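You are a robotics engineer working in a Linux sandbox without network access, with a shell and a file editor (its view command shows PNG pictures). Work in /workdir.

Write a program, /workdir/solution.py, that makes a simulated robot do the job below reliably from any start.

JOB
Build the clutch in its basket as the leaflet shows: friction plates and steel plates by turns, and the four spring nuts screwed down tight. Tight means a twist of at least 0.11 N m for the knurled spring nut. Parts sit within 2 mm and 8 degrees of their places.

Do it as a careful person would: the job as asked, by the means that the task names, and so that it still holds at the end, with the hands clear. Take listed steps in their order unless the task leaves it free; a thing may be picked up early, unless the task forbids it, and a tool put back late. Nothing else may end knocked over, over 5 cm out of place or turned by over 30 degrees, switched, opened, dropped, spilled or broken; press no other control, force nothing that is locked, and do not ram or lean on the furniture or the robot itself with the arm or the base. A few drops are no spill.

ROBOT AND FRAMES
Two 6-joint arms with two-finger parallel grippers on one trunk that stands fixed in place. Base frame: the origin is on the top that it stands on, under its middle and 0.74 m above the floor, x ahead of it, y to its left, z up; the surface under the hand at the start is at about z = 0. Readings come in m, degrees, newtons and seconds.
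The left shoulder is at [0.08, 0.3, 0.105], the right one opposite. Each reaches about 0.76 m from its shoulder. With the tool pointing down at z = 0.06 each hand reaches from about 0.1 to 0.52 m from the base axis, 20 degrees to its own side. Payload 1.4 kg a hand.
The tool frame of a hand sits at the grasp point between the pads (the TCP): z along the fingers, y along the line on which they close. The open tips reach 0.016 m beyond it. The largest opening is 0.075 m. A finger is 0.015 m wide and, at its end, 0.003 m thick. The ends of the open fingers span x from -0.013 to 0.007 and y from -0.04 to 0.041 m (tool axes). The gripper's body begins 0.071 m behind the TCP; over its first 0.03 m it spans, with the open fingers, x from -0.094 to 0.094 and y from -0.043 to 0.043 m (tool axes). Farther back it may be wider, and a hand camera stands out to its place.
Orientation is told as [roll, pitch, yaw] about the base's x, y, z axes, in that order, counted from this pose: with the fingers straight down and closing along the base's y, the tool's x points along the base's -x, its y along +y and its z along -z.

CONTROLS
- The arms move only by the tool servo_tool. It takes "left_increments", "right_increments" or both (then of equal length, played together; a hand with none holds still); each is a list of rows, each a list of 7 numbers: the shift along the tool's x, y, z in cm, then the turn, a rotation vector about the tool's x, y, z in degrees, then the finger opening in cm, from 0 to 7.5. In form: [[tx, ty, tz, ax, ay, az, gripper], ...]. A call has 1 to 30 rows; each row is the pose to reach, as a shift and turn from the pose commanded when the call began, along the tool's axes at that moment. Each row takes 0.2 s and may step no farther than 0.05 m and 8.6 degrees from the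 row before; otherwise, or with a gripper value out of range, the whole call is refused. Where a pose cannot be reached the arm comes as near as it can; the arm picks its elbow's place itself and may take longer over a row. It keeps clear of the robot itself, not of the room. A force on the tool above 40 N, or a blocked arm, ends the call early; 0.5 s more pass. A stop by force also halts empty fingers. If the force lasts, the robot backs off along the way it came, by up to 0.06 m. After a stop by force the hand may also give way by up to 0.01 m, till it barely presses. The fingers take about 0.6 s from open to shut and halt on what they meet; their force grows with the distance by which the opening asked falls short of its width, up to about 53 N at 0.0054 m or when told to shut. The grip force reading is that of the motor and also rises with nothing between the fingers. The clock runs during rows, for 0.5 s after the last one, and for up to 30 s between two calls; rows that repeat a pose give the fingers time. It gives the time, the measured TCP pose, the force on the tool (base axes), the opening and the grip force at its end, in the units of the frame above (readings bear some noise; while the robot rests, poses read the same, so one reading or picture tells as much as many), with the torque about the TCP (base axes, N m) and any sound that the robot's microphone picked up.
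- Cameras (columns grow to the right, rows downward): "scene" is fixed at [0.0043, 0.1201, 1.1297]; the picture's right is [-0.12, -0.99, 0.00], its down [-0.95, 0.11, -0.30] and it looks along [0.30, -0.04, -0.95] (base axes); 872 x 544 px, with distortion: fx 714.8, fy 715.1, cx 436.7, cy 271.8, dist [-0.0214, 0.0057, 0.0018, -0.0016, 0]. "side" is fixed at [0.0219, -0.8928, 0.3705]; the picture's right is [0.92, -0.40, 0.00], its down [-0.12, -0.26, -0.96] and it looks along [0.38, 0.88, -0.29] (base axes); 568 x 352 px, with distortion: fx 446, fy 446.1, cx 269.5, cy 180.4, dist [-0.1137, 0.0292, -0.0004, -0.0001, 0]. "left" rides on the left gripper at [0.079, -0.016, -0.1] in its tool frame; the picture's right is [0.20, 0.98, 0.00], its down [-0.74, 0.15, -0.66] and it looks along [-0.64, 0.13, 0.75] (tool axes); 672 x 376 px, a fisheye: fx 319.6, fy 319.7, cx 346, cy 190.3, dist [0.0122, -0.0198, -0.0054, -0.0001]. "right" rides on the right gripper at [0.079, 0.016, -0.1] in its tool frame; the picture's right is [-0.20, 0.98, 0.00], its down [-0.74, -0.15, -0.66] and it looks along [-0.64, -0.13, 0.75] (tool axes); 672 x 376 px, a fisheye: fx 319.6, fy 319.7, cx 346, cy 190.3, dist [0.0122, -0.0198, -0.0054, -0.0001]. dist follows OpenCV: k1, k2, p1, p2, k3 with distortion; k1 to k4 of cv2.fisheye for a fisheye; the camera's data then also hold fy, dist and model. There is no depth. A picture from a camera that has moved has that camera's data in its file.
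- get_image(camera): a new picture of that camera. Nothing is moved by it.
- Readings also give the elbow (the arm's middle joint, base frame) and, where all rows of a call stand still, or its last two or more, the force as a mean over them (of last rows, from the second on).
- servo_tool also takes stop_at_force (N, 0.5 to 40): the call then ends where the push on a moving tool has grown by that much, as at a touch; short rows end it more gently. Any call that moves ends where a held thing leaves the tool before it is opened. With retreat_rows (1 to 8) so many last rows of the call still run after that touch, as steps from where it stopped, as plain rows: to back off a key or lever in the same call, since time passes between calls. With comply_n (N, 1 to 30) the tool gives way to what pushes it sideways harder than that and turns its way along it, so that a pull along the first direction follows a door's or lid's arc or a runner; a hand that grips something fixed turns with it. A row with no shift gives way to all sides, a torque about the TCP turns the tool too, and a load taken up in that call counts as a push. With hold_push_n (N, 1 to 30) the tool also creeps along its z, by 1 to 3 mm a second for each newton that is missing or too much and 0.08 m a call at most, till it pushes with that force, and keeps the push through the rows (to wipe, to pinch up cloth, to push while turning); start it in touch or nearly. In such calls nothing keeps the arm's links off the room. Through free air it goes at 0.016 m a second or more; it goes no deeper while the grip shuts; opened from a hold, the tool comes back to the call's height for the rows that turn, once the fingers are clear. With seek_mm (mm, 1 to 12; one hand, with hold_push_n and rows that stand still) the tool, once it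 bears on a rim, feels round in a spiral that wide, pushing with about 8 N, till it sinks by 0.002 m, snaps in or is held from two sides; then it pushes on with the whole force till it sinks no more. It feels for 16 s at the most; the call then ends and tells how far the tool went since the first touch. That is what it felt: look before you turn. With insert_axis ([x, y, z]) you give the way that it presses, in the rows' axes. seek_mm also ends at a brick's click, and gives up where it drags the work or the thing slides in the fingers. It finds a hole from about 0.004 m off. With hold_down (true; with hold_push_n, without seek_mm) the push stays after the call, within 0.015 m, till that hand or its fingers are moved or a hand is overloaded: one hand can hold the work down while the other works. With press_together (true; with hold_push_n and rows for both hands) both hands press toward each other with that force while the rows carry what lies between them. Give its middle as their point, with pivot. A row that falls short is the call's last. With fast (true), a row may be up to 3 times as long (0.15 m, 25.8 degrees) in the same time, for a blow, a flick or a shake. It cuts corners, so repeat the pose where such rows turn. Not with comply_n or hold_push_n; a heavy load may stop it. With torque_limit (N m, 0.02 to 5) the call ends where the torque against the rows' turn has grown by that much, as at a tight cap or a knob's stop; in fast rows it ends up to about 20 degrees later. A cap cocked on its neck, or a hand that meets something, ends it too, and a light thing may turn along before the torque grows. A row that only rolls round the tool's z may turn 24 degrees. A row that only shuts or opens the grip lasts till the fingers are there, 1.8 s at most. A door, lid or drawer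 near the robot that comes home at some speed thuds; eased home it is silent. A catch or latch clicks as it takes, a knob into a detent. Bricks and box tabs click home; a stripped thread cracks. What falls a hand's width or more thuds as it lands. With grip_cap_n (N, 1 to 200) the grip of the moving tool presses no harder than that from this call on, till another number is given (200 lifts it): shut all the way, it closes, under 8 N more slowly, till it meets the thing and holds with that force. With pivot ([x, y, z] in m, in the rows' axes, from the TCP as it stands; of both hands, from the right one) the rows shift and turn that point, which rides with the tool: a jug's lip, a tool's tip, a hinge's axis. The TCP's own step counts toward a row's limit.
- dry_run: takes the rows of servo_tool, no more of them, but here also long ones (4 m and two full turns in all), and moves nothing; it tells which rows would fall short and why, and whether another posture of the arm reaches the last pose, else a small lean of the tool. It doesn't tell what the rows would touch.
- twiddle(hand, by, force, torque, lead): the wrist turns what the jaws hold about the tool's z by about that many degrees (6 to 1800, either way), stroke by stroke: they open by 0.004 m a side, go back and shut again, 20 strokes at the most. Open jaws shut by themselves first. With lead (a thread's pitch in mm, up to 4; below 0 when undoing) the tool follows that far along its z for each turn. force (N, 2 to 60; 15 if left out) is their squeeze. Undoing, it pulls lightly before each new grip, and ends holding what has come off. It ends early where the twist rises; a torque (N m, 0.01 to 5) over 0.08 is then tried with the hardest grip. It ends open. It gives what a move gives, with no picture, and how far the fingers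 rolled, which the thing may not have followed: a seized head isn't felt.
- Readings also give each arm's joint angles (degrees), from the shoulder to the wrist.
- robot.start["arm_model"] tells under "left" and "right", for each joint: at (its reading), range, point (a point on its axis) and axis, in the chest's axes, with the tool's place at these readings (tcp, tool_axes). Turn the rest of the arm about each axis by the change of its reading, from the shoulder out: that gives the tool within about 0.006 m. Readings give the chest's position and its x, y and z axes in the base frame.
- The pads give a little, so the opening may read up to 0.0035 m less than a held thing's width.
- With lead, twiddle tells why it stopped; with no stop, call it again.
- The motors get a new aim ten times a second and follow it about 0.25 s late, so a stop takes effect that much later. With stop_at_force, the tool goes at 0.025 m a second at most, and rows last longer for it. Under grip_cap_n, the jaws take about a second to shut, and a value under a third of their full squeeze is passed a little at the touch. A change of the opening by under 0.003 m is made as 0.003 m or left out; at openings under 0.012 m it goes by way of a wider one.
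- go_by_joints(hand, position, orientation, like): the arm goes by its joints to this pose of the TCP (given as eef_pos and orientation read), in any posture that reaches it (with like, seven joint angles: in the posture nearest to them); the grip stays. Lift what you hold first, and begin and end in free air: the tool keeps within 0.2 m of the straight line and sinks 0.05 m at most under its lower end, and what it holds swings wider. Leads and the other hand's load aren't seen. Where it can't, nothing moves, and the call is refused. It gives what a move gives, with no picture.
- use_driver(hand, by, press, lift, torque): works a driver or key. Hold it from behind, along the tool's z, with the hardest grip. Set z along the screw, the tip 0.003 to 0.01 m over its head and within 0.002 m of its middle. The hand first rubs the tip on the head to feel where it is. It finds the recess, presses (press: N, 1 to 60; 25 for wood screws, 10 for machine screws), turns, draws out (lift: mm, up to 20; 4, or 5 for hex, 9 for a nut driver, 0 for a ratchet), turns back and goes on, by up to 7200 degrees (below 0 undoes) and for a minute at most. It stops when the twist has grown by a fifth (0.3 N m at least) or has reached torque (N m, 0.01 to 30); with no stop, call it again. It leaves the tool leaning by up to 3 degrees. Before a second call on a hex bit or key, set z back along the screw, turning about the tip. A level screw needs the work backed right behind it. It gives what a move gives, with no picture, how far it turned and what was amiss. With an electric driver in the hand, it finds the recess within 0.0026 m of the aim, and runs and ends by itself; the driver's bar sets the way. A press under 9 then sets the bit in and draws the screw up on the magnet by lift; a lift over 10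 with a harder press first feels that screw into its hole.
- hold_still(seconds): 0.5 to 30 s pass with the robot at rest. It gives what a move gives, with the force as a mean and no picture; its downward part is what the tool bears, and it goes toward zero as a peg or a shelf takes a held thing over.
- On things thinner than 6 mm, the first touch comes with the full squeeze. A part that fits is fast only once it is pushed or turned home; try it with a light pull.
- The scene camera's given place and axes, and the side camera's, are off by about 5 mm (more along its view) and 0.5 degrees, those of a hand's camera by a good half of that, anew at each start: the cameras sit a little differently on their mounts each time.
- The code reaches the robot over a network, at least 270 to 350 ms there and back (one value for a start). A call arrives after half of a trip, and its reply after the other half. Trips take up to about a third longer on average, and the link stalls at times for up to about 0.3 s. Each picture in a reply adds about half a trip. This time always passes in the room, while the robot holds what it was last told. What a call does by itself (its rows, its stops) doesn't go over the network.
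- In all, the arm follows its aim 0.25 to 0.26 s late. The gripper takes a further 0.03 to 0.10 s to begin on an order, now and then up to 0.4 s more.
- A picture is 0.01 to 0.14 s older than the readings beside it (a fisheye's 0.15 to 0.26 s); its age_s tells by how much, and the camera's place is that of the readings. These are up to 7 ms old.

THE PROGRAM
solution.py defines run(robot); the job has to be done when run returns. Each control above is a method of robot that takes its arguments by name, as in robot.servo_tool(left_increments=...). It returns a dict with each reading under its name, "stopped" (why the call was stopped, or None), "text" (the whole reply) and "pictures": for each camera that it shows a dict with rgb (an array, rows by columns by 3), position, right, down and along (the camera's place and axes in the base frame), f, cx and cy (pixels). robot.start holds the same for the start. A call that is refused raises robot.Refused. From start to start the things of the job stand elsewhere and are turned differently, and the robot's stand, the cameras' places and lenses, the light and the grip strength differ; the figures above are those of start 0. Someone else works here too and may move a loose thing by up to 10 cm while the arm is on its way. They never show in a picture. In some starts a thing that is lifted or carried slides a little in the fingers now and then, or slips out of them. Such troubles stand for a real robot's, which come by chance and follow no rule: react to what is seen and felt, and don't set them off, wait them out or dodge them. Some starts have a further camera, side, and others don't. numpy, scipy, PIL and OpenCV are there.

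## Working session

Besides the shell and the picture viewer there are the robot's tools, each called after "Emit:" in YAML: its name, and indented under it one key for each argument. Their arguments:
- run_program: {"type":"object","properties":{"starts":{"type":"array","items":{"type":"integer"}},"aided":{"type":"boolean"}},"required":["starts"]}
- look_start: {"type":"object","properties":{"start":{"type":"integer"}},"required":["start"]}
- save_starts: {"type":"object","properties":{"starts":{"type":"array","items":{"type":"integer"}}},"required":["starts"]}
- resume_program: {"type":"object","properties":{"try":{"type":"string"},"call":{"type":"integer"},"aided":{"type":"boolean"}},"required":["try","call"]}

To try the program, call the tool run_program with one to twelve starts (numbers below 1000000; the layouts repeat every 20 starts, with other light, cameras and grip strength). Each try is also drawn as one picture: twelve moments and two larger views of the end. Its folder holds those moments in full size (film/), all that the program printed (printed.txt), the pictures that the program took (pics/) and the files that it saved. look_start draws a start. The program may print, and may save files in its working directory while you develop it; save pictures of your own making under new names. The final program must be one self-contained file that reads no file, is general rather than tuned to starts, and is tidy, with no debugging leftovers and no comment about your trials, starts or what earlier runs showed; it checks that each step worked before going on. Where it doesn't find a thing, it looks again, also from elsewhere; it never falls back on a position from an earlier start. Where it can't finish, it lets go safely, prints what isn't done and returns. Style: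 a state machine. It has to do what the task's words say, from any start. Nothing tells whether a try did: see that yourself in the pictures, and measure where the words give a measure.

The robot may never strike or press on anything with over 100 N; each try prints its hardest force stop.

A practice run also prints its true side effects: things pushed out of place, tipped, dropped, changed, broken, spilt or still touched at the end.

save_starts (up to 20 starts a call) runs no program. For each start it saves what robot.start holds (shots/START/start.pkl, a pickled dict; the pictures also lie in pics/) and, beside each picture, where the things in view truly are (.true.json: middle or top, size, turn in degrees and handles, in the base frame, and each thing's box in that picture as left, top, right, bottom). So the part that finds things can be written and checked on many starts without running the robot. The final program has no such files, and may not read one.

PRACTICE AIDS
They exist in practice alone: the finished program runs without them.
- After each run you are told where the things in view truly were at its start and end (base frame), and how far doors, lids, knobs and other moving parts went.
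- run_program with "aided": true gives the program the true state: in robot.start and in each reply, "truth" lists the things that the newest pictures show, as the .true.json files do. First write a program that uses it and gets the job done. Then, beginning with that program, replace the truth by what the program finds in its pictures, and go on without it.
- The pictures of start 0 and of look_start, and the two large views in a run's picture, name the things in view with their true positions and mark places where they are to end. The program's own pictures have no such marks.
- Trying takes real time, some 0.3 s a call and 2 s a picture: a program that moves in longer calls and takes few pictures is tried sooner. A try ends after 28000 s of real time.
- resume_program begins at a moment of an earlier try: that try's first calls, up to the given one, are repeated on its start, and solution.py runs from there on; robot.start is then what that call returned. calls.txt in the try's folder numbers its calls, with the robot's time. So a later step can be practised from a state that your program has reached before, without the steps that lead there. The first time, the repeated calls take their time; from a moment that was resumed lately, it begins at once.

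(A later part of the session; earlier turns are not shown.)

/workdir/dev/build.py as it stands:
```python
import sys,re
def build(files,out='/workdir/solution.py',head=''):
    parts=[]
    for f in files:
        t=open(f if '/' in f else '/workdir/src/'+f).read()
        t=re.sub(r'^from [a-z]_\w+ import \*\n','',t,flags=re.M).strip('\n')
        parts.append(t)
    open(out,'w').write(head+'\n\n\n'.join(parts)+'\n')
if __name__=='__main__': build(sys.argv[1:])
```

```bash
cd /workdir; grep -v "^    v" runs/018_start0/trace.txt | sed -E 's/ +/ /g' | cut -c1-170
```

```text
miss [ 2.9 -2.7 21.3] tilt 1.1541662449100885 held [ 1.1 -0. 11.2] lean 0.15289052906814948
miss [ 0. -0. 11.3] tilt 0.24701412533652614 held [ 1.1 -0.1 11.2] lean 0.8029982796519411
down 6 nut [-0. -0.3 7.4] q6 96 w 18.5 [3.1, -0.6, 1.8] [0.0, 0.05, -0.03]
down 3 nut [ 0.3 -0.3 4.7] q6 96 w 18.5 [2.6, -0.8, 2.8] [-0.07, -0.04, 0.02]
down 0 nut [ 0.2 -0. 4.5] q6 96 w 18.5 [1.7, -0.7, 3.4] [-0.01, -0.1, 0.0]
down -3 nut [-0.3 -0.1 4.4] q6 96 w 18.5 [2.2, -1.0, 7.4] [0.03, -0.07, 0.01]
 NUT v2 0.73 [0. 0.1 4.5] tilt 0.2 twist 4.7 tool [ 1. -0.5 15.6]
turn 0 True nut [1.4 0.5 3.6] q6 -68 w 18.5 [2.3, -1.6, 2.1] [0.08, 0.12, 0.07]
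open nut [-0.6 0.6 4.3] q6 -68 w 26.4 [-2.2, 3.9, -2.2] [-0.01, -0.02, -0.05]
back nut [-0.1 -0.3 3.7] q6 97 w 26.4 [1.1, -1.9, -0.3] [-0.01, -0.03, -0.06]
 NUT v3 0.69 [-0.1 -0.2 3.9] tilt 0.1 twist 4.7 tool [-0.4 -0.1 14.7]
shut nut [-0.2 -0.4 3.7] q6 97 w 18.5 [2.2, -2.1, 2.0] [0.04, 0.03, -0.07]
turn 1 True nut [2.3 0.2 2.8] q6 -68 w 18.5 [2.7, -1.7, 1.4] [0.04, 0.05, 0.01]
open nut [0.7 0.4 3.2] q6 -68 w 26.4 [-2.2, 2.0, -0.9] [0.01, -0.04, -0.04]
back nut [ 0.8 -0.5 3. ] q6 96 w 26.4 [2.4, -1.5, 1.1] [0.02, 0.03, -0.01]
 NUT v4 0.74 [-0.2 -0.2 3.4] tilt 0.1 twist 5.1 tool [ 0.4 -0.4 14. ]
shut nut [ 0.8 -0.5 3. ] q6 96 w 18.5 [1.5, -1.9, 1.3] [0.09, 0.0, -0.04]
turn 2 True nut [1.6 0.2 2.3] q6 -68 w 18.5 [4.0, -2.7, 2.9] [0.06, 0.05, 0.07]
open nut [1.1 0.3 2.4] q6 -68 w 26.4 [-2.1, 3.9, -1.9] [0.03, -0.05, -0.05]
back nut [-0.8 0.1 2.4] q6 96 w 26.4 [2.7, -2.0, 1.4] [0.0, -0.02, 0.0]
 NUT v5 0.74 [-0.1 -0.2 3. ] tilt 0.3 twist 5.3 tool [-0.5 0.9 13.6]
shut nut [-0.8 -0.5 2.4] q6 96 w 18.5 [3.6, -3.1, 1.6] [0.04, 0.08, -0.03]
turn 3 True nut [ 3.5 -0.1 1.9] q6 -68 w 18.5 [3.4, -1.1, 2.4] [0.03, 0.09, 0.1]
open nut [-0.1 0.2 2.4] q6 -68 w 25.4 [0.5, 1.9, 0.3] [0.05, -0.03, -0.03]
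back nut [-0.2 -1.6 2.5] q6 96 w 25.4 [3.5, -1.9, 1.2] [0.04, -0.05, -0.04]
 NUT v6 0.69 [-0.1 -0.1 2.5] tilt 0.1 twist 5.5 tool [-1.3 -0.8 13.5]
shut nut [-0.2 -0.8 2.4] q6 96 w 18.5 [2.7, -2.3, 0.2] [0.01, -0.03, -0.02]
turn 4 True nut [2.5 0.4 1.6] q6 -68 w 18.5 [2.8, -1.5, 1.4] [0.02, 0.08, 0.04]
open nut [1.5 0.7 1.7] q6 -68 w 26.4 [-1.0, 0.7, -1.5] [0.0, -0.06, -0.03]
back nut [0.3 0.5 2.1] q6 96 w 26.4 [2.9, -2.5, 0.2] [0.05, -0.01, 0.01]
 NUT v7 0.74 [-0.2 -0.3 2.3] tilt 0.2 twist 5.6 tool [ 0.6 0.4 13.2]
shut nut [ 0.1 -0. 2.2] q6 97 w 18.5 [1.1, -0.7, 0.0] [0.06, 0.07, -0.02]
turn 5 True nut [2.4 0.1 1.6] q6 -68 w 18.5 [3.6, -0.8, 2.0] [0.0, 0.07, 0.08]
open nut [1.4 0.3 1.5] q6 -68 w 26.4 [-0.9, 3.3, -2.0] [-0.01, -0.07, -0.05]
back nut [ 0.1 -0.1 1. ] q6 96 w 26.4 [1.9, -2.3, 0.8] [0.05, -0.06, -0.02]
 NUT v8 0.74 [-0.2 -0.2 1.7] tilt 0.2 twist 5.7 tool [-0.1 0. 12.1]
shut nut [-0. -0.4 1.1] q6 96 w 18.5 [2.7, -3.3, 1.1] [0.02, 0.04, -0.02]
turn 6 True nut [2.6 0.2 0.3] q6 -68 w 18.5 [3.2, -1.4, 1.6] [-0.01, 0.04, 0.04]
open nut [1.6 0.8 1. ] q6 -68 w 26.4 [-2.0, 2.3, -0.5] [0.05, -0.07, 0.02]
back nut [-0.2 0.3 -0.2] q6 97 w 26.4 [3.5, -1.4, 0.2] [0.01, 0.04, -0.06]
 NUT v9 0.72 [-0.2 -0.2 1.2] tilt 0.1 twist 5.7 tool [ 0.5 0. 11. ]
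shut nut [-0.2 0. -0. ] q6 97 w 18.5 [3.3, -2.3, 1.5] [0.04, 0.04, 0.01]
turn 7 True nut [ 2.1 0. -0.5] q6 -68 w 18.5 [3.5, -1.8, 1.8] [0.03, 0.15, 0.06]
open nut [-0.4 1.2 0.9] q6 -68 w 26.4 [-0.4, 2.0, -0.8] [-0.01, -0.05, -0.05]
back nut [-0.2 0.5 -0.3] q6 97 w 26.4 [2.7, -2.6, 1.4] [0.04, -0.01, 0.02]
 NUT v10 0.68 [-0.2 -0.2 0.8] tilt 0.1 twist 5.6 tool [ 0.3 0.6 10.7]
shut nut [-0.2 -0.4 -0.1] q6 97 w 18.5 [2.6, -2.1, 1.1] [0.07, 0.04, 0.04]
```

```bash
cd /workdir && ls && wc -l src/*.py dev/*.py && cat src/a_geom.py src/k_clutch.py src/k_hand.py
```

```text
dev
pics
runs
shots
solution.py
src
start0
tmp
    88 src/a_geom.py
   275 src/b_shape.py
   180 src/c_view.py
    59 src/d_hand.py
    66 src/d_kin.py
   121 src/e_arm.py
   100 src/f_calib.py
    86 src/g_world.py
   127 src/h_scene.py
   124 src/i_close.py
   127 src/j_plan.py
    73 src/k_clutch.py
   132 src/k_hand.py
   337 src/l_job.py
     9 dev/build.py
    39 dev/cal1.py
    40 dev/cal2.py
    33 dev/ds.py
    20 dev/fing0.py
    54 dev/fing1.py
    43 dev/fing2.py
    16 dev/geo1.py
    30 dev/geo2.py
    49 dev/geofit.py
    38 dev/kin.py
    37 dev/lib0.py
    15 dev/mk.py
    14 dev/mont.py
    23 dev/obs1.py
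    61 dev/shapes0.py
    26 dev/show.py
    59 dev/small.py
    93 dev/trace.py
    24 dev/tsmall.py
   136 dev/v0.py
    23 dev/x1.py
    25 dev/x2.py
    44 dev/x3.py
    24 dev/x4.py
  2870 total
import cv2
import numpy as np
from scipy.spatial.transform import Rotation as Rot

DEG = np.pi / 180
X, Y, Z = np.eye(3)
DOWN = np.diag([-1.0, 1.0, -1.0])  # the tool's axes with the fingers straight down


class Trouble(Exception):
    """A step did not go as it should."""


# ---------------------------------------------------------------- geometry
# Lengths are in mm, angles in radians, poses are 4 x 4 matrices or stacks of them.

def frame(R=np.eye(3), p=(0, 0, 0)):
    R, p = np.asarray(R, float), np.asarray(p, float)
    T = np.zeros(np.broadcast_shapes(R.shape[:-2], p.shape[:-1]) + (4, 4))
    T[..., :3, :3], T[..., :3, 3], T[..., 3, 3] = R, p, 1
    return T


def rotation(vector):
    vector = np.asarray(vector, float)
    return Rot.from_rotvec(vector.reshape(-1, 3)).as_matrix().reshape(vector.shape + (3,))


def about(axis, angle):
    return rotation(np.asarray(angle, float)[..., None] * axis)


def level(x=0.0, y=0.0, z=0.0, yaw=0.0):
    return frame(about(Z, yaw), np.stack(np.broadcast_arrays(x, y, z), -1))


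def inv(T):
    R = np.swapaxes(T[..., :3, :3], -1, -2)
    return frame(R, -(R @ T[..., :3, 3:])[..., 0])


def carry(T, points):
    return points @ np.swapaxes(T[..., :3, :3], -1, -2) + T[..., None, :3, 3]


def from_twist(d):
    return frame(rotation(d[..., 3:]), d[..., :3])


def to_twist(T):
    turn = Rot.from_matrix(T[..., :3, :3].reshape(-1, 3, 3)).as_rotvec()
    return np.concatenate([T[..., :3, 3], turn.reshape(T.shape[:-2] + (3,))], -1)


def shifted(T, by):
    return frame(p=by) @ T


def between(A, B, share):
    """Poses on the straight way from A to B."""
    return A @ from_twist(np.asarray(share, float)[..., None] * to_twist(inv(A) @ B))


def norm(v):
    return np.linalg.norm(v, axis=-1)


def unit(v):
    return v / (norm(v)[..., None] + 1e-12)


def wrap(angle, period=2 * np.pi):
    return (angle + period / 2) % period - period / 2


def yaw_of(T):
    return np.arctan2(T[..., 1, 0] - T[..., 0, 1], T[..., 0, 0] + T[..., 1, 1])


def tilt_of(T):
    return np.arccos(np.clip(T[..., 2, 2], -1, 1))


def tipped(axis):
    """The shortest rotation that takes z to this axis."""
    normal = np.cross(Z, axis)
    normal = np.where(norm(normal)[..., None] < 1e-9, X, unit(normal))
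    return rotation(normal * np.arccos(np.clip(unit(axis)[..., 2:], -1, 1)))
from i_close import *


# ---------------------------------------------------------------- the clutch

class Step:
    """A part and its seat on the basket. entry: the height over the seat at which it starts to engage;
    drops: the heights over the seat at which it may be let go; tolerance: how well it must be lined up."""

    def __init__(self, kind, seat, entry, drops, drop_cost, tolerance):
        self.kind, self.seat, self.entry = kind, seat, entry
        self.drops, self.drop_cost, self.tolerance = np.array(drops, float), drop_cost, tolerance
        self.rides = kind not in (SPACER, FRICTION)


def leaflet_steps():
    steps = [Step(SPACER, level(z=36), 37, [1, 8, 15, 22, 28], 0.03, 1.2),
             Step(HUB, level(z=40), 30, [1, 6], 0.2, 1.0)]
    height = 44.5
    for kind in (FRICTION, STEEL) * 3 + (FRICTION,):
        steps.append(Step(kind, level(z=height), 70 - height, np.arange(66, 76) - height, 0.2, 0.7))
        height += 3 if kind is FRICTION else 2
    steps += [Step(PRESSURE, level(z=62.8), 41, [1, 6, 10, 14, 18, 22], 0.06, 1.0),
              Step(BEARING, level(z=86.8), 6, [0.5, 2], 0.3, 0.8),
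              Step(PIN, level(z=92.8), 13, [0.5, 3, 6], 0.15, 0.6)]
    steps += [Step(SPRING, level(*post, 82), 33, [1, 6, 11, 16], 0.05, 1.0) for post in POSTS]
    return steps + [Step(NUT, level(*post, 102.5), 7.5, [4], 0, 0.7) for post in POSTS]


STEPS = leaflet_steps()


class Clutch:
    """What is built so far. The hub, with all that rides on it, turns freely about the shaft by twist."""

    def __init__(self, basket):
        self.basket, self.parts, self.twist = basket, [], 0.0

    @property
    def step(self):
        return STEPS[len(self.parts)]

    def seat(self, step):
        return self.basket.pose @ level(yaw=self.twist * step.rides) @ step.seat

    def turn_to(self, twist):
        self.twist = twist
        for part, step in zip(self.parts, STEPS):
            part.pose, part.close = self.seat(step), True

    def add(self, part):
        self.parts.append(part)
        self.turn_to(self.twist)

    def hiders(self, offset):
        return [(part.kind.shape, offset @ part.pose) for part in [self.basket] + self.parts]

    def register(self, view, load=()):
        """Finds the basket and the hub's twist in a picture; gives what takes their poses to the hand's frame."""
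        found = measure_large(BASKET, self.basket.pose, view, 9, (-4, 0, 4), others=hiders(self.parts) + list(load))
        if found.score < 0.3:
            raise Trouble("the basket is not to be made out")
        offset, rotor = found.pose @ inv(self.basket.pose), Shape()
        for step in STEPS[1:len(self.parts)]:
            if step.rides:
                rotor.join(step.kind.shape, step.seat[:3, 3])
        others = self.hiders(offset)[:1] + list(load)
        guesses = found.pose @ level(yaw=self.twist + np.arange(-24, 25, 2) * DEG)
        guess = max(guesses, key=lambda T: view.likeness(rotor, T, others))
        turned = fit(rotor, guess, [view], [0.1, 0.1, 0.1, 0.001, 0.001, 0.05], (3, 2, 1.5, 1.5), others)
        if turned.score > 0.3 and turned.count > 40:
            self.turn_to(yaw_of(inv(found.pose) @ turned.pose))
        return offset
from j_plan import *
from k_clutch import *


# ---------------------------------------------------------------- an arm at work

STANCES = np.array(np.meshgrid([0, 12, 25, 38], [-20, 0, 20], np.arange(-105, 106, 35), [170, 205, 250])).reshape(4, -1)


class Hand(Arm):
    """An arm that finds its way among the things on the bench, looks at them and carries them."""

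    def __init__(self, robot, side, things):
        super().__init__(robot, side)
        self.things = things
        self.load, self.held = None, None  # the part in the fingers, and its pose in the tool's frame
        self.margin = 35.0
        self.parked = False

    def obstacles(self):
        return [thing for thing in self.things if thing is not self.load]

    def cloud(self):
        points = hand_cloud(max(self.width, self.grip))[0]
        return np.vstack([points, carry(self.held, self.load.kind.hull)]) if self.load else points

    def go(self, path, **options):
        self.parked = False
        if not self.follow(path, **options):
            raise Trouble(f"the {self.side} arm stopped short: {self.reply['stopped'] or 'out of its reach'}")

    def straight(self, goal, **options):
        self.go(self.eased(between(self.pose(), goal, np.linspace(0.2, 1, 5))), **options)

    def arrive(self, goal, pace=0.2):
        """Goes straight to a pose, and makes up what it has fallen short by; gives what is left."""
        self.straight(goal, pace=pace, free=False)
        for _ in range(2):
            if norm(goal[:3, 3] - self.pose()[:3, 3]) > 1.3:
                self.straight(goal, pace=pace)
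        return goal[:3, 3] - self.pose()[:3, 3]

    def travel(self, goal):
        """Goes to a pose in an arc over whatever is in between."""
        start = self.pose()
        way = to_twist(inv(start) @ goal)
        count = 4 + int(max(norm(way[:3]) / 15, norm(way[3:]) / (7 * DEG)))
        path = self.pose(np.linspace(self.q, self.joints(goal), count))
        out = (path[:, :3, 3] - self.chain.base) * [1, 1, 0]
        bulge = np.clip(215 - norm(out), 0, 8 * np.minimum(np.arange(count), np.arange(count)[::-1]))
        path = shifted(path, unit(out) * bulge[:, None])
        lifts = np.arange(0, 190, 10.0)
        raised = self.eased(shifted(path[:, None], lifts[:, None] * Z))
        room = gaps(self.obstacles(), carry(raised, self.cloud()), self.margin + 6 * bool(self.load)).min(0)
        heights = path[:, 2, 3] + lifts[room.argmax(1)]
        heights = np.maximum.reduce([heights, np.r_[heights[1:], 0], np.r_[0, heights[:-1]]])
        for _ in range(count * count):
            heights[1:-1] = np.maximum(heights[1:-1], (heights[2:] + heights[:-2]) / 2)
        path[:, 2, 3] = heights
        path, pace = self.eased(path), 0.7 if self.load else 1.0
        if heights[0] > start[2, 3] + 8:
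            self.straight(path[0], pace=pace, rest=0)
        if heights[-1] > goal[2, 3] + 8:
            self.go(path, pace=pace, rest=0)
            self.straight(goal, pace=0.5)
        else:
            self.go(np.concatenate([path[:-1], [goal]]), pace=pace)

    def facing(self, target, lean=0, sway=0, roll=0):
        heading = np.arctan2(*(target - self.chain.base)[1::-1])
        return about(Z, heading) @ about(Y, -lean * DEG) @ about(X, sway * DEG) @ about(Z, roll * DEG) @ DOWN

    def park(self):
        if not self.parked:
            spot = np.array([20, self.sign * 540, 170.0])
            self.travel(self.eased(frame(self.facing(spot, 10), spot)))
            self.parked = True

    def snap(self):
        return take_view(self, self.robot.get_image(camera=self.side)["pictures"][self.side])

    def look(self, target, unlike=(), wish=None, farther=0):
        """Takes a picture of a point: steeply and from another side than the given views, or as wished."""
        lean, sway, roll, distance = STANCES
        R = self.facing(target, lean, sway, roll)
        sight = R @ unit(np.array([-0.45, 0.09 * self.sign, 0.89]))
        eyes = target - sight * (distance + farther)[:, None]
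        poses = frame(R, eyes - R @ self.eye()[:3, 3])
        costs = 0.2 * awkwardness(self, poses, 50) + (distance - 170) / 60
        if wish is None:
            costs += (np.arccos(-sight[:, 2]) / (45 * DEG)) ** 2 + 0.15 * norm(self.joints(poses) - self.q) + np.abs(sway) / 80
        else:
            costs += np.abs(lean - wish[0]) / 15 + np.abs(roll - wish[1]) / 35 + np.abs(sway) / 10
        for view in unlike:
            costs += np.maximum(45 - np.arccos(np.clip(sight @ unit(target - view.pose[:3, 3]), -1, 1)) / DEG, 0) / 10
        rays = target + (eyes - target)[:, None] * np.linspace(0.12, 0.8, 18)[:, None]
        tall = [thing for thing in self.things if thing.kind not in SMALL and norm((thing.at - target)[:2]) > 20]
        costs += 0.3 * (8 - gaps(tall, rays, 8).min(0))
        costs[gaps(self.obstacles(), carry(poses, self.cloud()), self.margin).min(0) < self.margin] = np.inf
        if not np.isfinite(costs.min()):
            raise Trouble(f"the {self.side} hand cannot look at {target.round()}")
        self.travel(poses[costs.argmin()])
        return self.snap()

    def settle(self, goal, point, tolerance):
        """Comes down to a pose, and again from above until this point of the tool is near enough its place."""
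        for attempt in range(6):
            if attempt or self.pose()[2, 3] < goal[2, 3] + 4:
                self.straight(shifted(goal, 7 * Z), pace=0.25, rest=0)
            self.straight(goal, pace=0.12)
            miss = (carry(goal, point[None]) - carry(self.pose(), point[None]))[0]
            if norm(miss[:2]) < tolerance * (1 + 0.1 * attempt) and abs(miss[2]) < 1.5:
                return

    def squeeze(self, width):
        """Shuts the fingers gently on something this wide; tells whether they hold it."""
        self.set_grip(width + 2, 2)
        self.set_grip(0, 4)
        return self.holds(width)

    def holds(self, width):
        return self.grip == 0 and -4.5 < self.width - width < 2

    def take(self, thing, pose):
        self.load, self.held, self.bare_sag = thing, inv(self.pose()) @ pose, self.sag

    def let_go(self, opening):
        """Opens the fingers and draws them straight back."""
        self.set_grip(opening, 6)
        if self.load:
            self.load, self.sag = None, self.bare_sag
        self.straight(self.pose() @ frame(p=-25 * Z), pace=0.25)
```

```bash
cd /workdir && cat src/l_job.py && cat dev/trace.py dev/mk.py
```

```text
from k_hand import *


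# ---------------------------------------------------------------- the job

class Step:
    """A part and its place. seat: its pose on the anchor; entry: the height over the seat at which
    it starts to engage; drops: the heights over the seat at which it may be let go."""

    def __init__(self, kind, anchor, seat, entry, drops, drop_cost, tolerance):
        self.kind, self.anchor, self.seat, self.entry = kind, anchor, seat, entry
        self.drops, self.drop_cost, self.tolerance = np.array(drops, float), drop_cost, tolerance


def leaflet_steps():
    steps = [Step(SPACER, BASKET, level(z=36), 37, [1, 8, 15, 22, 28], 0.03, 1.0),
             Step(HUB, BASKET, level(z=40), 30, [1, 6], 0.2, 0.7)]
    height = 44.4
    for kind in (FRICTION, STEEL) * 3 + (FRICTION,):
        seat = level(z=height) if kind is FRICTION else level(z=height - 40)
        steps.append(Step(kind, BASKET if kind is FRICTION else HUB, seat, 70 - height, np.arange(66, 76) - height, 0.2, 0.6))
        height += 3 if kind is FRICTION else 2
    steps += [Step(PRESSURE, HUB, level(z=25.4), 39, [1, 6, 10, 14, 18, 22], 0.06, 0.5),
              Step(BEARING, PRESSURE, level(z=22), 8, [0.5, 2, 4], 0.3, 0.5),
              Step(PIN, BEARING, level(z=6), 13, [0.5, 3, 6], 0.15, 0.4)]
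    steps += [Step(SPRING, HUB, level(*post, 44.5), 31, [1, 6, 11, 16], 0.05, 0.5) for post in POSTS]
    return steps + [Step(NUT, HUB, level(*post, 62.5), 7.5, [4], 0, 0.4) for post in POSTS]


class Job:
    """Each state is a method that returns the next one."""

    def __init__(self, robot):
        self.robot = robot
        self.things, self.built = [], []
        self.hands = [Hand(robot, side, self.things) for side in ("left", "right")]
        self.things.append(stands(self.hands))
        self.steps, self.grips = leaflet_steps(), all_grips()
        self.correction = np.eye(4)
        self.banned, self.troubles = [], 0

    def run(self, state=None):
        state = state or self.set_out
        while state:
            try:
                state = state()
            except Trouble as trouble:
                print(f"{state.__name__}: {trouble}")
                self.troubles += 1
                state = self.recover if self.troubles < 4 and self.built else None

    def of_kind(self, *kinds):
        return [thing for thing in self.things if thing.kind in kinds]

    def loose(self, *kinds):
        return [thing for thing in self.of_kind(*kinds) if thing not in self.built]

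    @property
    def step(self):
        return self.steps[len(self.built) - 1]

    def anchor(self, kind):
        return next(thing for thing in self.built if thing.kind is kind)

    def overview(self):
        for hand in self.hands:
            hand.park()
        return Scene(self.robot.get_image(camera="scene")["pictures"]["scene"], self.correction, self.hands)

    def lay_out(self, scene):
        """Finds everything afresh in the scene camera's picture."""
        leaflet = scene.leaflet()
        if leaflet:
            scene.strike_thing(leaflet)
        self.built = scene.large(BASKET, 1)
        if not leaflet or not self.built:
            raise Trouble("the leaflet or the basket is not to be seen")
        self.things[1:] = [leaflet] + self.built
        self.find_loose(scene)
        for side, kind in ((1, FRICTION), (-1, STEEL)):
            if self.loose(kind):
                pose = scene.tray(side, self.loose(kind))
                self.things += [Thing(TRAYS[side], pose), Thing(FITTINGS[side], pose)]

    def find_loose(self, scene):
        """Brings the loose parts up to date; those that have not stirred keep what is known of them."""
        for thing in self.built + self.of_kind(LEAFLET):
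            scene.strike_thing(thing)
        for kind in LARGE + SMALL:
            count, known = kind.count - len(self.of_kind(kind)) + len(self.loose(kind)), self.loose(kind)
            self.things[:] = [thing for thing in self.things if thing not in known]
            for thing in (scene.large if kind in LARGE else scene.small)(kind, count) if count else []:
                self.things.append(next((old for old in known if old.close and norm((old.seen - thing.seen)[:2]) < 3), thing))

    def set_out(self):
        """Clears the scene camera's view and finds the things."""
        for hand in self.hands:
            hand.rejoin()
            hand.straight(shifted(hand.pose(), 50 * Z), rest=0)
        self.scene = self.overview()
        self.lay_out(self.scene)
        return self.calibrate

    def calibrate(self):
        """Each hand looks at the large parts in several postures, to learn where it truly is."""
        calibration = Calibration(self.hands)
        marks = self.of_kind(BASKET, HUB, FRICTION, STEEL)
        for hand in self.hands:
            near = sorted(self.loose(FRICTION, STEEL, PRESSURE), key=lambda thing: norm(thing.at - hand.chain.base))[:4]
            basket = self.built[0].at + 35 * Z
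            views = []
            for target, wish, opening in zip([thing.at for thing in near] + [basket] * 4 + [self.loose(HUB)[0].at + 30 * Z],
                                             [(0, -70), (12, 70), (0, 0), (25, -35), (0, -70), (25, 0), (0, 70), (0, 0), (25, 0)],
                                             [75, 40, 15, 55] + [75] * 5):
                hand.grip = opening
                views.append(hand.look(target, wish=(wish[0], wish[1] * hand.sign), farther=20))
            hand.park()
            calibration.fit_mount(hand, views[:6])
            for view in views:
                place_view(view)
                known = {sighting[0] for sighting in calibration.sightings[hand]}
                for thing in marks:
                    if in_sight(thing, view):
                        wide = thing not in known or len(calibration.sightings[hand]) < 4
                        found = measure_large(thing.kind, thing.pose, view, *((36, (-8, 0, 8), (-3, 0, 3)) if wide else (15,)))
                        if found.score > GOOD:
                            calibration.add(view, thing, found, RAIL_TOP * (thing.kind in (FRICTION, STEEL)))
                calibration.solve(2)
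                for thing in calibration.places:
                    thing.pose = calibration.place(thing)
            if len(calibration.sightings[hand]) < 7:
                raise Trouble(f"the {hand.side} hand's camera made out too little")
        calibration.solve()
        places = [calibration.place(thing) for thing in calibration.places]
        self.correction = self.scene.realigned([thing.seen for thing in calibration.places], [T[:3, 3] for T in places])
        basket = calibration.place(self.built[0])
        self.lay_out(self.overview())
        self.built[0].pose = basket
        for hand in self.hands:
            hand.margin = 14.0
        return self.choose

    def survey(self):
        self.find_loose(self.overview())
        return self.choose

    def choose(self):
        """Picks the handiest loose part of the kind that is due."""
        if len(self.built) > len(self.steps):
            return None
        pairs = [(thing, hand) for thing in self.loose(self.step.kind) for hand in self.hands]
        if not pairs:
            raise Trouble(f"no {self.step.kind.name} is to be seen")
        self.part, self.hand = min(pairs, key=lambda pair: abs(norm((pair[0].at - pair[1].chain.base)[:2]) - 280))
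        return self.inspect

    def inspect(self):
        """Measures the part from close by, with its small neighbours."""
        hand, part = self.hand, self.part
        hand.grip = OPEN
        if part.kind in LARGE:
            view = hand.look(part.at + part.kind.hull[:, 2].mean() * Z, farther=15)
            tilts = (0, 8, 16) if part.kind is PRESSURE else (0,)
            found = measure_large(part.kind, part.pose, view, 12, (-4, 4), (-10, -5, 0, 5, 10), tilts)
            if found.score < GOOD:
                raise Trouble(f"the {part.kind.name} is not where it was")
            part.pose, part.close = found.pose, True
            return self.plan
        views = [hand.look(part.at)]
        views.append(hand.look(part.at, views))
        for thing in self.loose(*SMALL):
            if norm(thing.at - part.at) < 60:
                found = measure_small(thing.kind, thing.at, views, self.things, 14)
                if found.score > 0.3:
                    thing.pose, thing.close = resting(thing.kind, found.pose, self.of_kind(*TRAYS.values())), True
                elif thing is part:
                    raise Trouble(f"the {part.kind.name} is not where it was")
        return self.plan

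    def seat(self):
        return self.anchor(self.step.anchor).pose @ self.step.seat

    def free_spot(self):
        """A bare place on the bench that both hands reach."""
        spots = np.array([[x, y, 6.0] for x in range(120, 211, 15) for y in range(-150, 151, 15)])
        room = gaps([thing for thing in self.things if thing is not self.part], spots[:, None] + 0.0, 60)[1:].min(0)
        return spots[np.argmax(room - 0.05 * np.abs(spots[:, 1]) + 0.02 * spots[:, 0])] * [1, 1, 0]

    def plan(self):
        """Finds a grasp that takes the part to its place, or else to where a better one can be had."""
        part, step, kind = self.part, self.step, self.part.kind
        things = [thing for thing in self.things if thing is not part]
        turns = turns_of(kind)
        goals = (self.seat() @ level(z=step.drops)[:, None] @ turns).reshape(-1, 4, 4)
        costs = np.repeat((step.drops - step.drops.min()) * step.drop_cost, len(turns))
        self.move = plan_move(self.hands, part, self.grips[kind], things, goals, costs,
                              self.seat()[2, 3] + step.entry + 12, 60 if kind is PIN else 42, self.banned)
        self.final = True
        if not np.isfinite(self.move.cost) and kind in SMALL:
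            self.final, spot = False, self.free_spot()
            leeway = {SPRING: 24, PIN: 0}.get(kind, 36)
            for tips in ([tip for tip in range(-36, 37, 12) if abs(tip) <= leeway and leeway], [-90, 90]):
                poses = [frame(about(Y, tip * DEG)) for tip in tips]
                poses = [shifted(T, Z * (0.5 - carry(T, kind.hull)[:, 2].min())) for T in poses]
                if poses and not np.isfinite(self.move.cost):
                    goals = (level(*spot) @ turns @ np.array(poses)[:, None]).reshape(-1, 4, 4)
                    costs = np.repeat((wrap(np.array(tips), 90) / max(leeway, 1)) ** 2, len(turns))
                    self.move = plan_move(self.hands, part, self.grips[kind], things, goals, costs, 0, 50, self.banned)
        if not np.isfinite(self.move.cost):
            raise Trouble(f"no way to grasp the {kind.name}")
        if self.move.arm is not self.hand:
            self.hand.park()
            self.hand = self.move.arm
        return self.pick

    def pick(self):
        """Looks once more from just above the part, takes it and lifts it."""
        hand, move, part, kind = self.hand, self.move, self.part, self.part.kind
        hand.grip = min(OPEN, move.width + 2 * move.gap)
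        hand.travel(hand.eased(move.pick @ move.grip @ frame(p=-38 * Z)))
        view = hand.snap()
        others = hiders(thing for thing in self.of_kind(BASKET, *LARGE) if thing is not part and norm(thing.at - part.at) < 150)
        found = measure_large(kind, move.pick, view, 6, others=others, spread=LOOSE if kind in LARGE else [3, 3, 0.3, 0.02, 0.02, 0.01])
        if found.score < 0.3:
            raise Trouble(f"the {kind.name} is not where it was")
        tool = found.pose @ move.grip
        self.banned.append(tool)
        hand.straight(tool @ frame(p=-18 * Z), pace=0.4)
        hand.arrive(tool)
        if not hand.squeeze(move.width):
            raise Trouble(f"the fingers missed the {kind.name}")
        hand.take(part, found.pose)
        hand.held[1, 3] = inv(move.grip)[1, 3] if kind in SMALL else hand.held[1, 3]
        hand.straight(shifted(hand.pose(), 35 * Z), pace=0.25)
        if not hand.holds(move.width):
            raise Trouble(f"the {kind.name} slipped out")
        return self.align if self.final else self.set_aside

    def set_aside(self):
        """Puts the part down on a bare place, to take it anew."""
        hand, move = self.hand, self.move
        hand.travel(hand.eased(shifted(move.goal @ inv(hand.held), 25 * Z)))
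        hand.arrive(move.goal @ inv(hand.held))
        hand.let_go(move.width + 10)
        self.part.pose, self.part.close = level(*move.goal[:2, 3], 10), False
        self.banned = []
        return self.inspect

    def register(self, view, *kinds):
        """Fits the basket and these built parts in a picture; gives what takes their poses to the hand's frame."""
        hand, basket = self.hand, self.built[0]
        load = [(hand.load.kind.shape, hand.pose() @ hand.held)] if hand.load else []
        found = measure_large(BASKET, basket.pose, view, 9, (-4, 0, 4), others=hiders(self.built[1:]) + load)
        if found.score < 0.3:
            raise Trouble("the basket is not to be made out")
        offset = found.pose @ inv(basket.pose)
        for thing in [thing for thing in self.built[1:] if thing.kind in kinds]:
            others = [(other.kind.shape, offset @ other.pose) for other in self.built if other is not thing] + load
            found = measure_large(thing.kind, offset @ thing.pose, view, 3, turns=(-6, -3, 0, 3, 6) if thing.kind.period else (0,),
                                  others=others, spread=[1, 1, 0.1, 0.002, 0.002, 0.05 if thing.kind.period else 0.001])
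            if found.score > 0.3:
                thing.pose = inv(offset) @ found.pose
        return offset

    def measure_load(self, view):
        hand, kind = self.hand, self.part.kind
        tool = hand.pose()
        found = measure_large(kind, tool @ hand.held, view, 4, spread=LOOSE / 2 if kind in LARGE else [1, 0.5, 0.6, 0.02, 0.05, 0.001])
        if found.score < 0.25:
            raise Trouble(f"the {kind.name} is not to be made out in the fingers")
        hand.held = inv(tool) @ found.pose

    def align(self):
        """Brings the part just over its place, by pictures that show both."""
        hand, step, kind = self.hand, self.step, self.part.kind
        self.turn = inv(self.seat()) @ self.move.goal
        self.drop, self.turn[2, 3] = self.turn[2, 3], 0
        over = max(step.entry + 2.5, self.drop)
        hand.travel(self.seat() @ level(z=step.entry + 14) @ self.turn @ inv(hand.held))
        for attempt in range(6):
            if not hand.holds(self.move.width):
                raise Trouble(f"the {kind.name} slipped out")
            view = hand.snap()
            self.measure_load(view)
            self.target = self.register(view, step.anchor) @ self.seat() @ self.turn
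            foot = carry(hand.held, Z[None] * kind.hull[:, 2].min())[0]
            miss = to_twist(inv(self.target @ level(z=over)) @ hand.pose() @ hand.held)
            aside = carry(inv(self.target) @ hand.pose(), foot[None])[0, :2]
            if attempt and norm(aside) < step.tolerance * (1 + 0.1 * attempt) and abs(miss[2]) < 2 and norm(miss[3:]) < (1 if kind in LARGE else 3) * DEG:
                return self.lower
            hand.settle(self.target @ level(z=over) @ inv(hand.held), foot, 0.7 * step.tolerance)
        raise Trouble(f"the {kind.name} could not be lined up")

    def lower(self):
        """Lowers the part into its place and lets go."""
        hand, kind = self.hand, self.part.kind
        goal = self.target @ level(z=self.drop) @ inv(hand.held)
        if hand.pose()[2, 3] > goal[2, 3] + 1:
            hand.straight(goal, pace=0.07, free=False)
        self.lag = hand.pose()[2, 3] - goal[2, 3]
        hand.snap()
        if kind is NUT:
            return None
        hand.let_go(self.move.width + 4)
        return self.check

    def check(self):
        """Looks whether the part sits in its place."""
        hand, part = self.hand, self.part
        hand.grip = OPEN
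        view = hand.look(self.seat()[:3, 3])
        offset = self.register(view, self.step.anchor)
        others = [(other.kind.shape, offset @ other.pose) for other in self.built]
        found = measure_large(part.kind, offset @ self.seat(), view, 3, (0, 4), others=others,
                              spread=[3, 3, 3, 0.05, 0.05, 0.05 if part.kind.period else 0.001])
        self.miss = to_twist(inv(offset @ self.seat()) @ found.pose)
        part.pose, part.close = self.seat() @ level(*self.miss[:2], 0, self.miss[5]), True
        self.built.append(part)
        self.banned, self.troubles = [], 0
        return self.survey

    def recover(self):
        """Gets the hand free and clear, to start the step anew."""
        hand = self.hand
        if hand.load and hand.holds(self.move.width):
            hand.straight(shifted(hand.pose(), 30 * Z), pace=0.25)
            hand.rejoin()
            return self.align if self.final else self.set_aside
        hand.let_go(min(OPEN, max(hand.width, self.move.width) + 8) if hand.grip == 0 else hand.grip)
        hand.straight(shifted(hand.pose(), 30 * Z))
        hand.rejoin()
        self.part.close = False
        return self.survey


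def run(robot):
    Job(robot).run()
# ======== development only ========
import pickle, base64, zlib, time as _time, traceback
np.set_printoptions(suppress=True,linewidth=200,precision=1)
KINDS={k.name:k for k in (BASKET,LEAFLET,*LARGE,*SMALL)}; KINDS.update({'tray%d'%s:TRAYS[s] for s in TRAYS}); KINDS.update({'fit%d'%s:FITTINGS[s] for s in TRAYS})
KEYS={id(k):n for n,k in KINDS.items()}
class Proxy:
    def __init__(s,r,n=0): s.r,s.n,s.t,s.start,s.Refused,s.pics=r,n,0,r.start,r.Refused,0
    def __getattr__(s,name):
        def call(**k):
            s.n+=1; a=getattr(s.r,name)(**k); s.t=a.get('time',s.t)
            if a.get('stopped') or 'sound' in a or name in('twiddle',): say('    [%d %s] %s | %s'%(s.n,name,a.get('stopped'),a.get('sound')))
            if 'left_eef_pos' in a:
                side=k.get('hand') or ('left' if 'left_increments' in k else 'right'); g=lambda n:a[side+'_'+n]
                CALLS.append('%d t%.1f %s %s %s r%d g%.2f %s %s w %.1f ff %.0f F %s M %s %s'%(s.n,s.t,NOW.get('state'),name[:5],side[0],len(k.get(side+'_increments',[])),k.get(side+'_increments',[[0]])[-1][-1],np.array(g('eef_pos'))*1e3,g('orientation'),g('gripper_width')*1e3,g('finger_force'),g('wrist_force'),g('torque'),a['text'] if name=='twiddle' else ''))
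            return a
        return call
def encode(job):
    table={}
    def enc(o):
        if id(o) in KEYS: return ('K',KEYS[id(o)])
        if isinstance(o,Proxy): return ('R',)
        if isinstance(o,(View,Scene)): return ('V',None)
        if isinstance(o,(list,dict,tuple)) or hasattr(o,'__dict__'):
            if id(o) not in table:
                table[id(o)]=None; keep.append(o)
                table[id(o)]=(('list',[enc(v) for v in o]) if isinstance(o,(list,tuple)) else ('dict',{k:enc(v) for k,v in o.items() if k not in('pictures','truth')}) if isinstance(o,dict)
                    else (type(o).__name__,{k:enc(v) for k,v in o.__dict__.items() if k not in('grips','steps')}))
            return ('O',id(o))
        return ('V',o)
    keep=[]; root=enc(job); return pickle.dumps((root,table))
def decode(data,robot):
    root,table=pickle.loads(data); made={}
    def dec(e):
        if e[0]=='K': return KINDS[e[1]]
        if e[0]=='R': return robot
        if e[0]=='V': return e[1]
        if e[1] not in made:
            c,body=table[e[1]]
            if c=='list': o=made[e[1]]=[]; o+=[dec(v) for v in body]
            elif c=='dict': o=made[e[1]]={}; o.update({k:dec(v) for k,v in body.items()})
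            else: o=made[e[1]]=object.__new__(globals()[c]); o.__dict__.update({k:dec(v) for k,v in body.items()})
        return made[e[1]]
    job=dec(root); job.steps,job.grips=leaflet_steps(),all_grips(); return job
CALLS=[]; LINES=[]; FITS=[]; VIEWS=[]; STATES=[]; NOW={}
def say(*a): LINES.append(' '.join(map(str,a)))
_View=View.__init__
def _init(s,p):
    _View(s,p); s.no=len(VIEWS); VIEWS.append(dict({k:v for k,v in p.items() if k!='rgb'},call=NOW['robot'].n,state=NOW.get('state'),png=cv2.imencode('.png',p['rgb'])[1]))
View.__init__=_init
def _note(view,kind,f,guess,others=()):
    VIEWS[view.no].update(pose=view.pose,q=getattr(view,'q',None),width=getattr(view,'width',None),eye=view.arm.eye() if hasattr(view,'arm') else None)
    FITS.append((view.no,KEYS[id(kind)],f.pose,f.score,guess,[(next((n for n,k in KINDS.items() if k.shape is s),None),T) for s,T in others]))
_ml,_ms=measure_large,measure_small
def measure_large(kind,guess,view,*a,**k):
    f=_ml(kind,guess,view,*a,**k); _note(view,kind,f,guess,k.get('others',())); d=to_twist(inv(guess)@f.pose)
    if NOW['state']!='calibrate': say('    v%d %s %.2f n%d d %s %s'%(view.no,kind.name[:8],f.score,f.count,f.pose[:3,3]-guess[:3,3],d[3:]/DEG))
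    return f
def measure_small(kind,near,views,*a,**k):
    f=_ms(kind,near,views,*a,**k)
    for v in views: _note(v,kind,f,level(*near))
    say('    v%d %s %.2f at %s tilt %.0f'%(views[0].no,kind.name,f.score,f.pose[:3,3],tilt_of(f.pose)/DEG)); return f
_play=Arm.play
def _logplay(s,c,**k):
    r=_play(s,c,**k); CALLS[-1]+=' LAG %s q %s sag %s'%(c[-1,:3,3]-s.chain.pose(s.q)[:3,3],(s.chain.joints(c[-1])-s.q)/DEG,s.sag/DEG); return r
Arm.play=_logplay
def _lean(T): return np.arccos(np.clip(-T[2,2],-1,1))/DEG
def _wrap(name):
    inner=getattr(Job,name)
    def state(self):
        r=NOW['robot']; NOW['state']=name; STATES.append((r.n,name,len(self.built),zlib.compress(encode(self)))); t0=_time.process_time()
        say('%d t%.0f %s'%(r.n,r.t,name), (self.step.kind.name+' #%d'%len(self.built)) if name=='choose' and len(self.built)<=len(self.steps) else '')
        if name=='choose' and len(self.built)>=STOP_AT: return None
        try: nxt=inner(self)
        except Trouble as e: say('  TROUBLE',e); raise
        h=getattr(self,'hand',None)
        if name=='plan' and hasattr(self,'move') and self.move.arm: m=self.move; say('    %s %s cost %.1f at %s tilt %.0f lean %.0f/%.0f goal z %.0f gap %.0f held %s %.0fs'%(m.arm.side,'final' if self.final else 'ASIDE',m.cost,m.pick[:3,3],tilt_of(m.pick)/DEG,_lean(m.pick@m.grip),_lean(m.goal@m.grip),m.goal[2,3],m.gap,inv(m.grip)[:3,3],_time.process_time()-t0))
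        if name in('pick','align') and h.load: say('    width %.1f held %s'%(h.width,h.held[:3,3]))
        if name=='lower': say('    lag %.1f'%getattr(self,'lag',0))
        if name=='check' and hasattr(self,'miss'): say('    MISS',self.miss[:3],self.miss[3:]/DEG)
        return nxt
    state.__name__=name; setattr(Job,name,state)
import re as _re
for _n in STATE_NAMES: _wrap(_n)
def run(robot):
    r=NOW['robot']=Proxy(robot,RESUME[0] if RESUME else 0)
    try:
        if RESUME:
            job=decode(zlib.decompress(base64.b64decode(RESUME[2])),r); NOW['state']=RESUME[1]
            if 'experiment' in globals(): experiment(job)
            else: job.run(getattr(job,RESUME[1]))
        else: Job(r).run()
    except Exception: say(traceback.format_exc()); print(traceback.format_exc()[-700:])
    open('moves.txt','w').write('\n'.join(CALLS)+'\n'); open('trace.txt','w').write('\n'.join(LINES)+'\n'); pickle.dump(dict(fits=FITS,views=VIEWS,states=STATES),open('trace.pkl','wb'))
"""mk.py [stop=N] [resume=RUN:call] [exp=file] | final"""
import sys,glob,os,re,pickle,base64; sys.path.insert(0,'/workdir/dev')
from build import build
files=sorted(os.path.basename(f) for f in glob.glob('/workdir/src/?_*.py'))
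o=dict(a.split('=') for a in sys.argv[1:] if '=' in a)
head=open('/workdir/src/head.txt').read() if os.path.exists('/workdir/src/head.txt') else ''
if 'final' in sys.argv: build(files,head=head); sys.exit()
src=''.join(open('/workdir/src/'+f).read() for f in files if f>='l')
names=sorted(set(re.findall(r'(?:return|else|state =|state=|or) self\.(\w+)\b(?![(.\[])',src))&set(re.findall(r'def (\w+)\(self\):',src))-set(re.findall(r'@property\n\s+def (\w+)',src)))
res=None
if 'resume' in o:
    run,call=o['resume'].split(':'); S=pickle.load(open(glob.glob(f'/workdir/runs/{run}*/trace.pkl')[0],'rb'))['states']
    s=next(s for s in S if s[0]==int(call) and s[1]==o.get('state',s[1])); res=(s[0],o.get('goto',s[1]),base64.b64encode(s[3]).decode()); print('resume at',s[:3])
open('/workdir/tmp/cfg.py','w').write(f"STOP_AT={o.get('stop',99)}\nSTATE_NAMES={names}\nRESUME={res!r}\n"+(open(o['exp']).read() if 'exp' in o else ''))
build(files+['/workdir/tmp/cfg.py','/workdir/dev/trace.py']); print(names)
```

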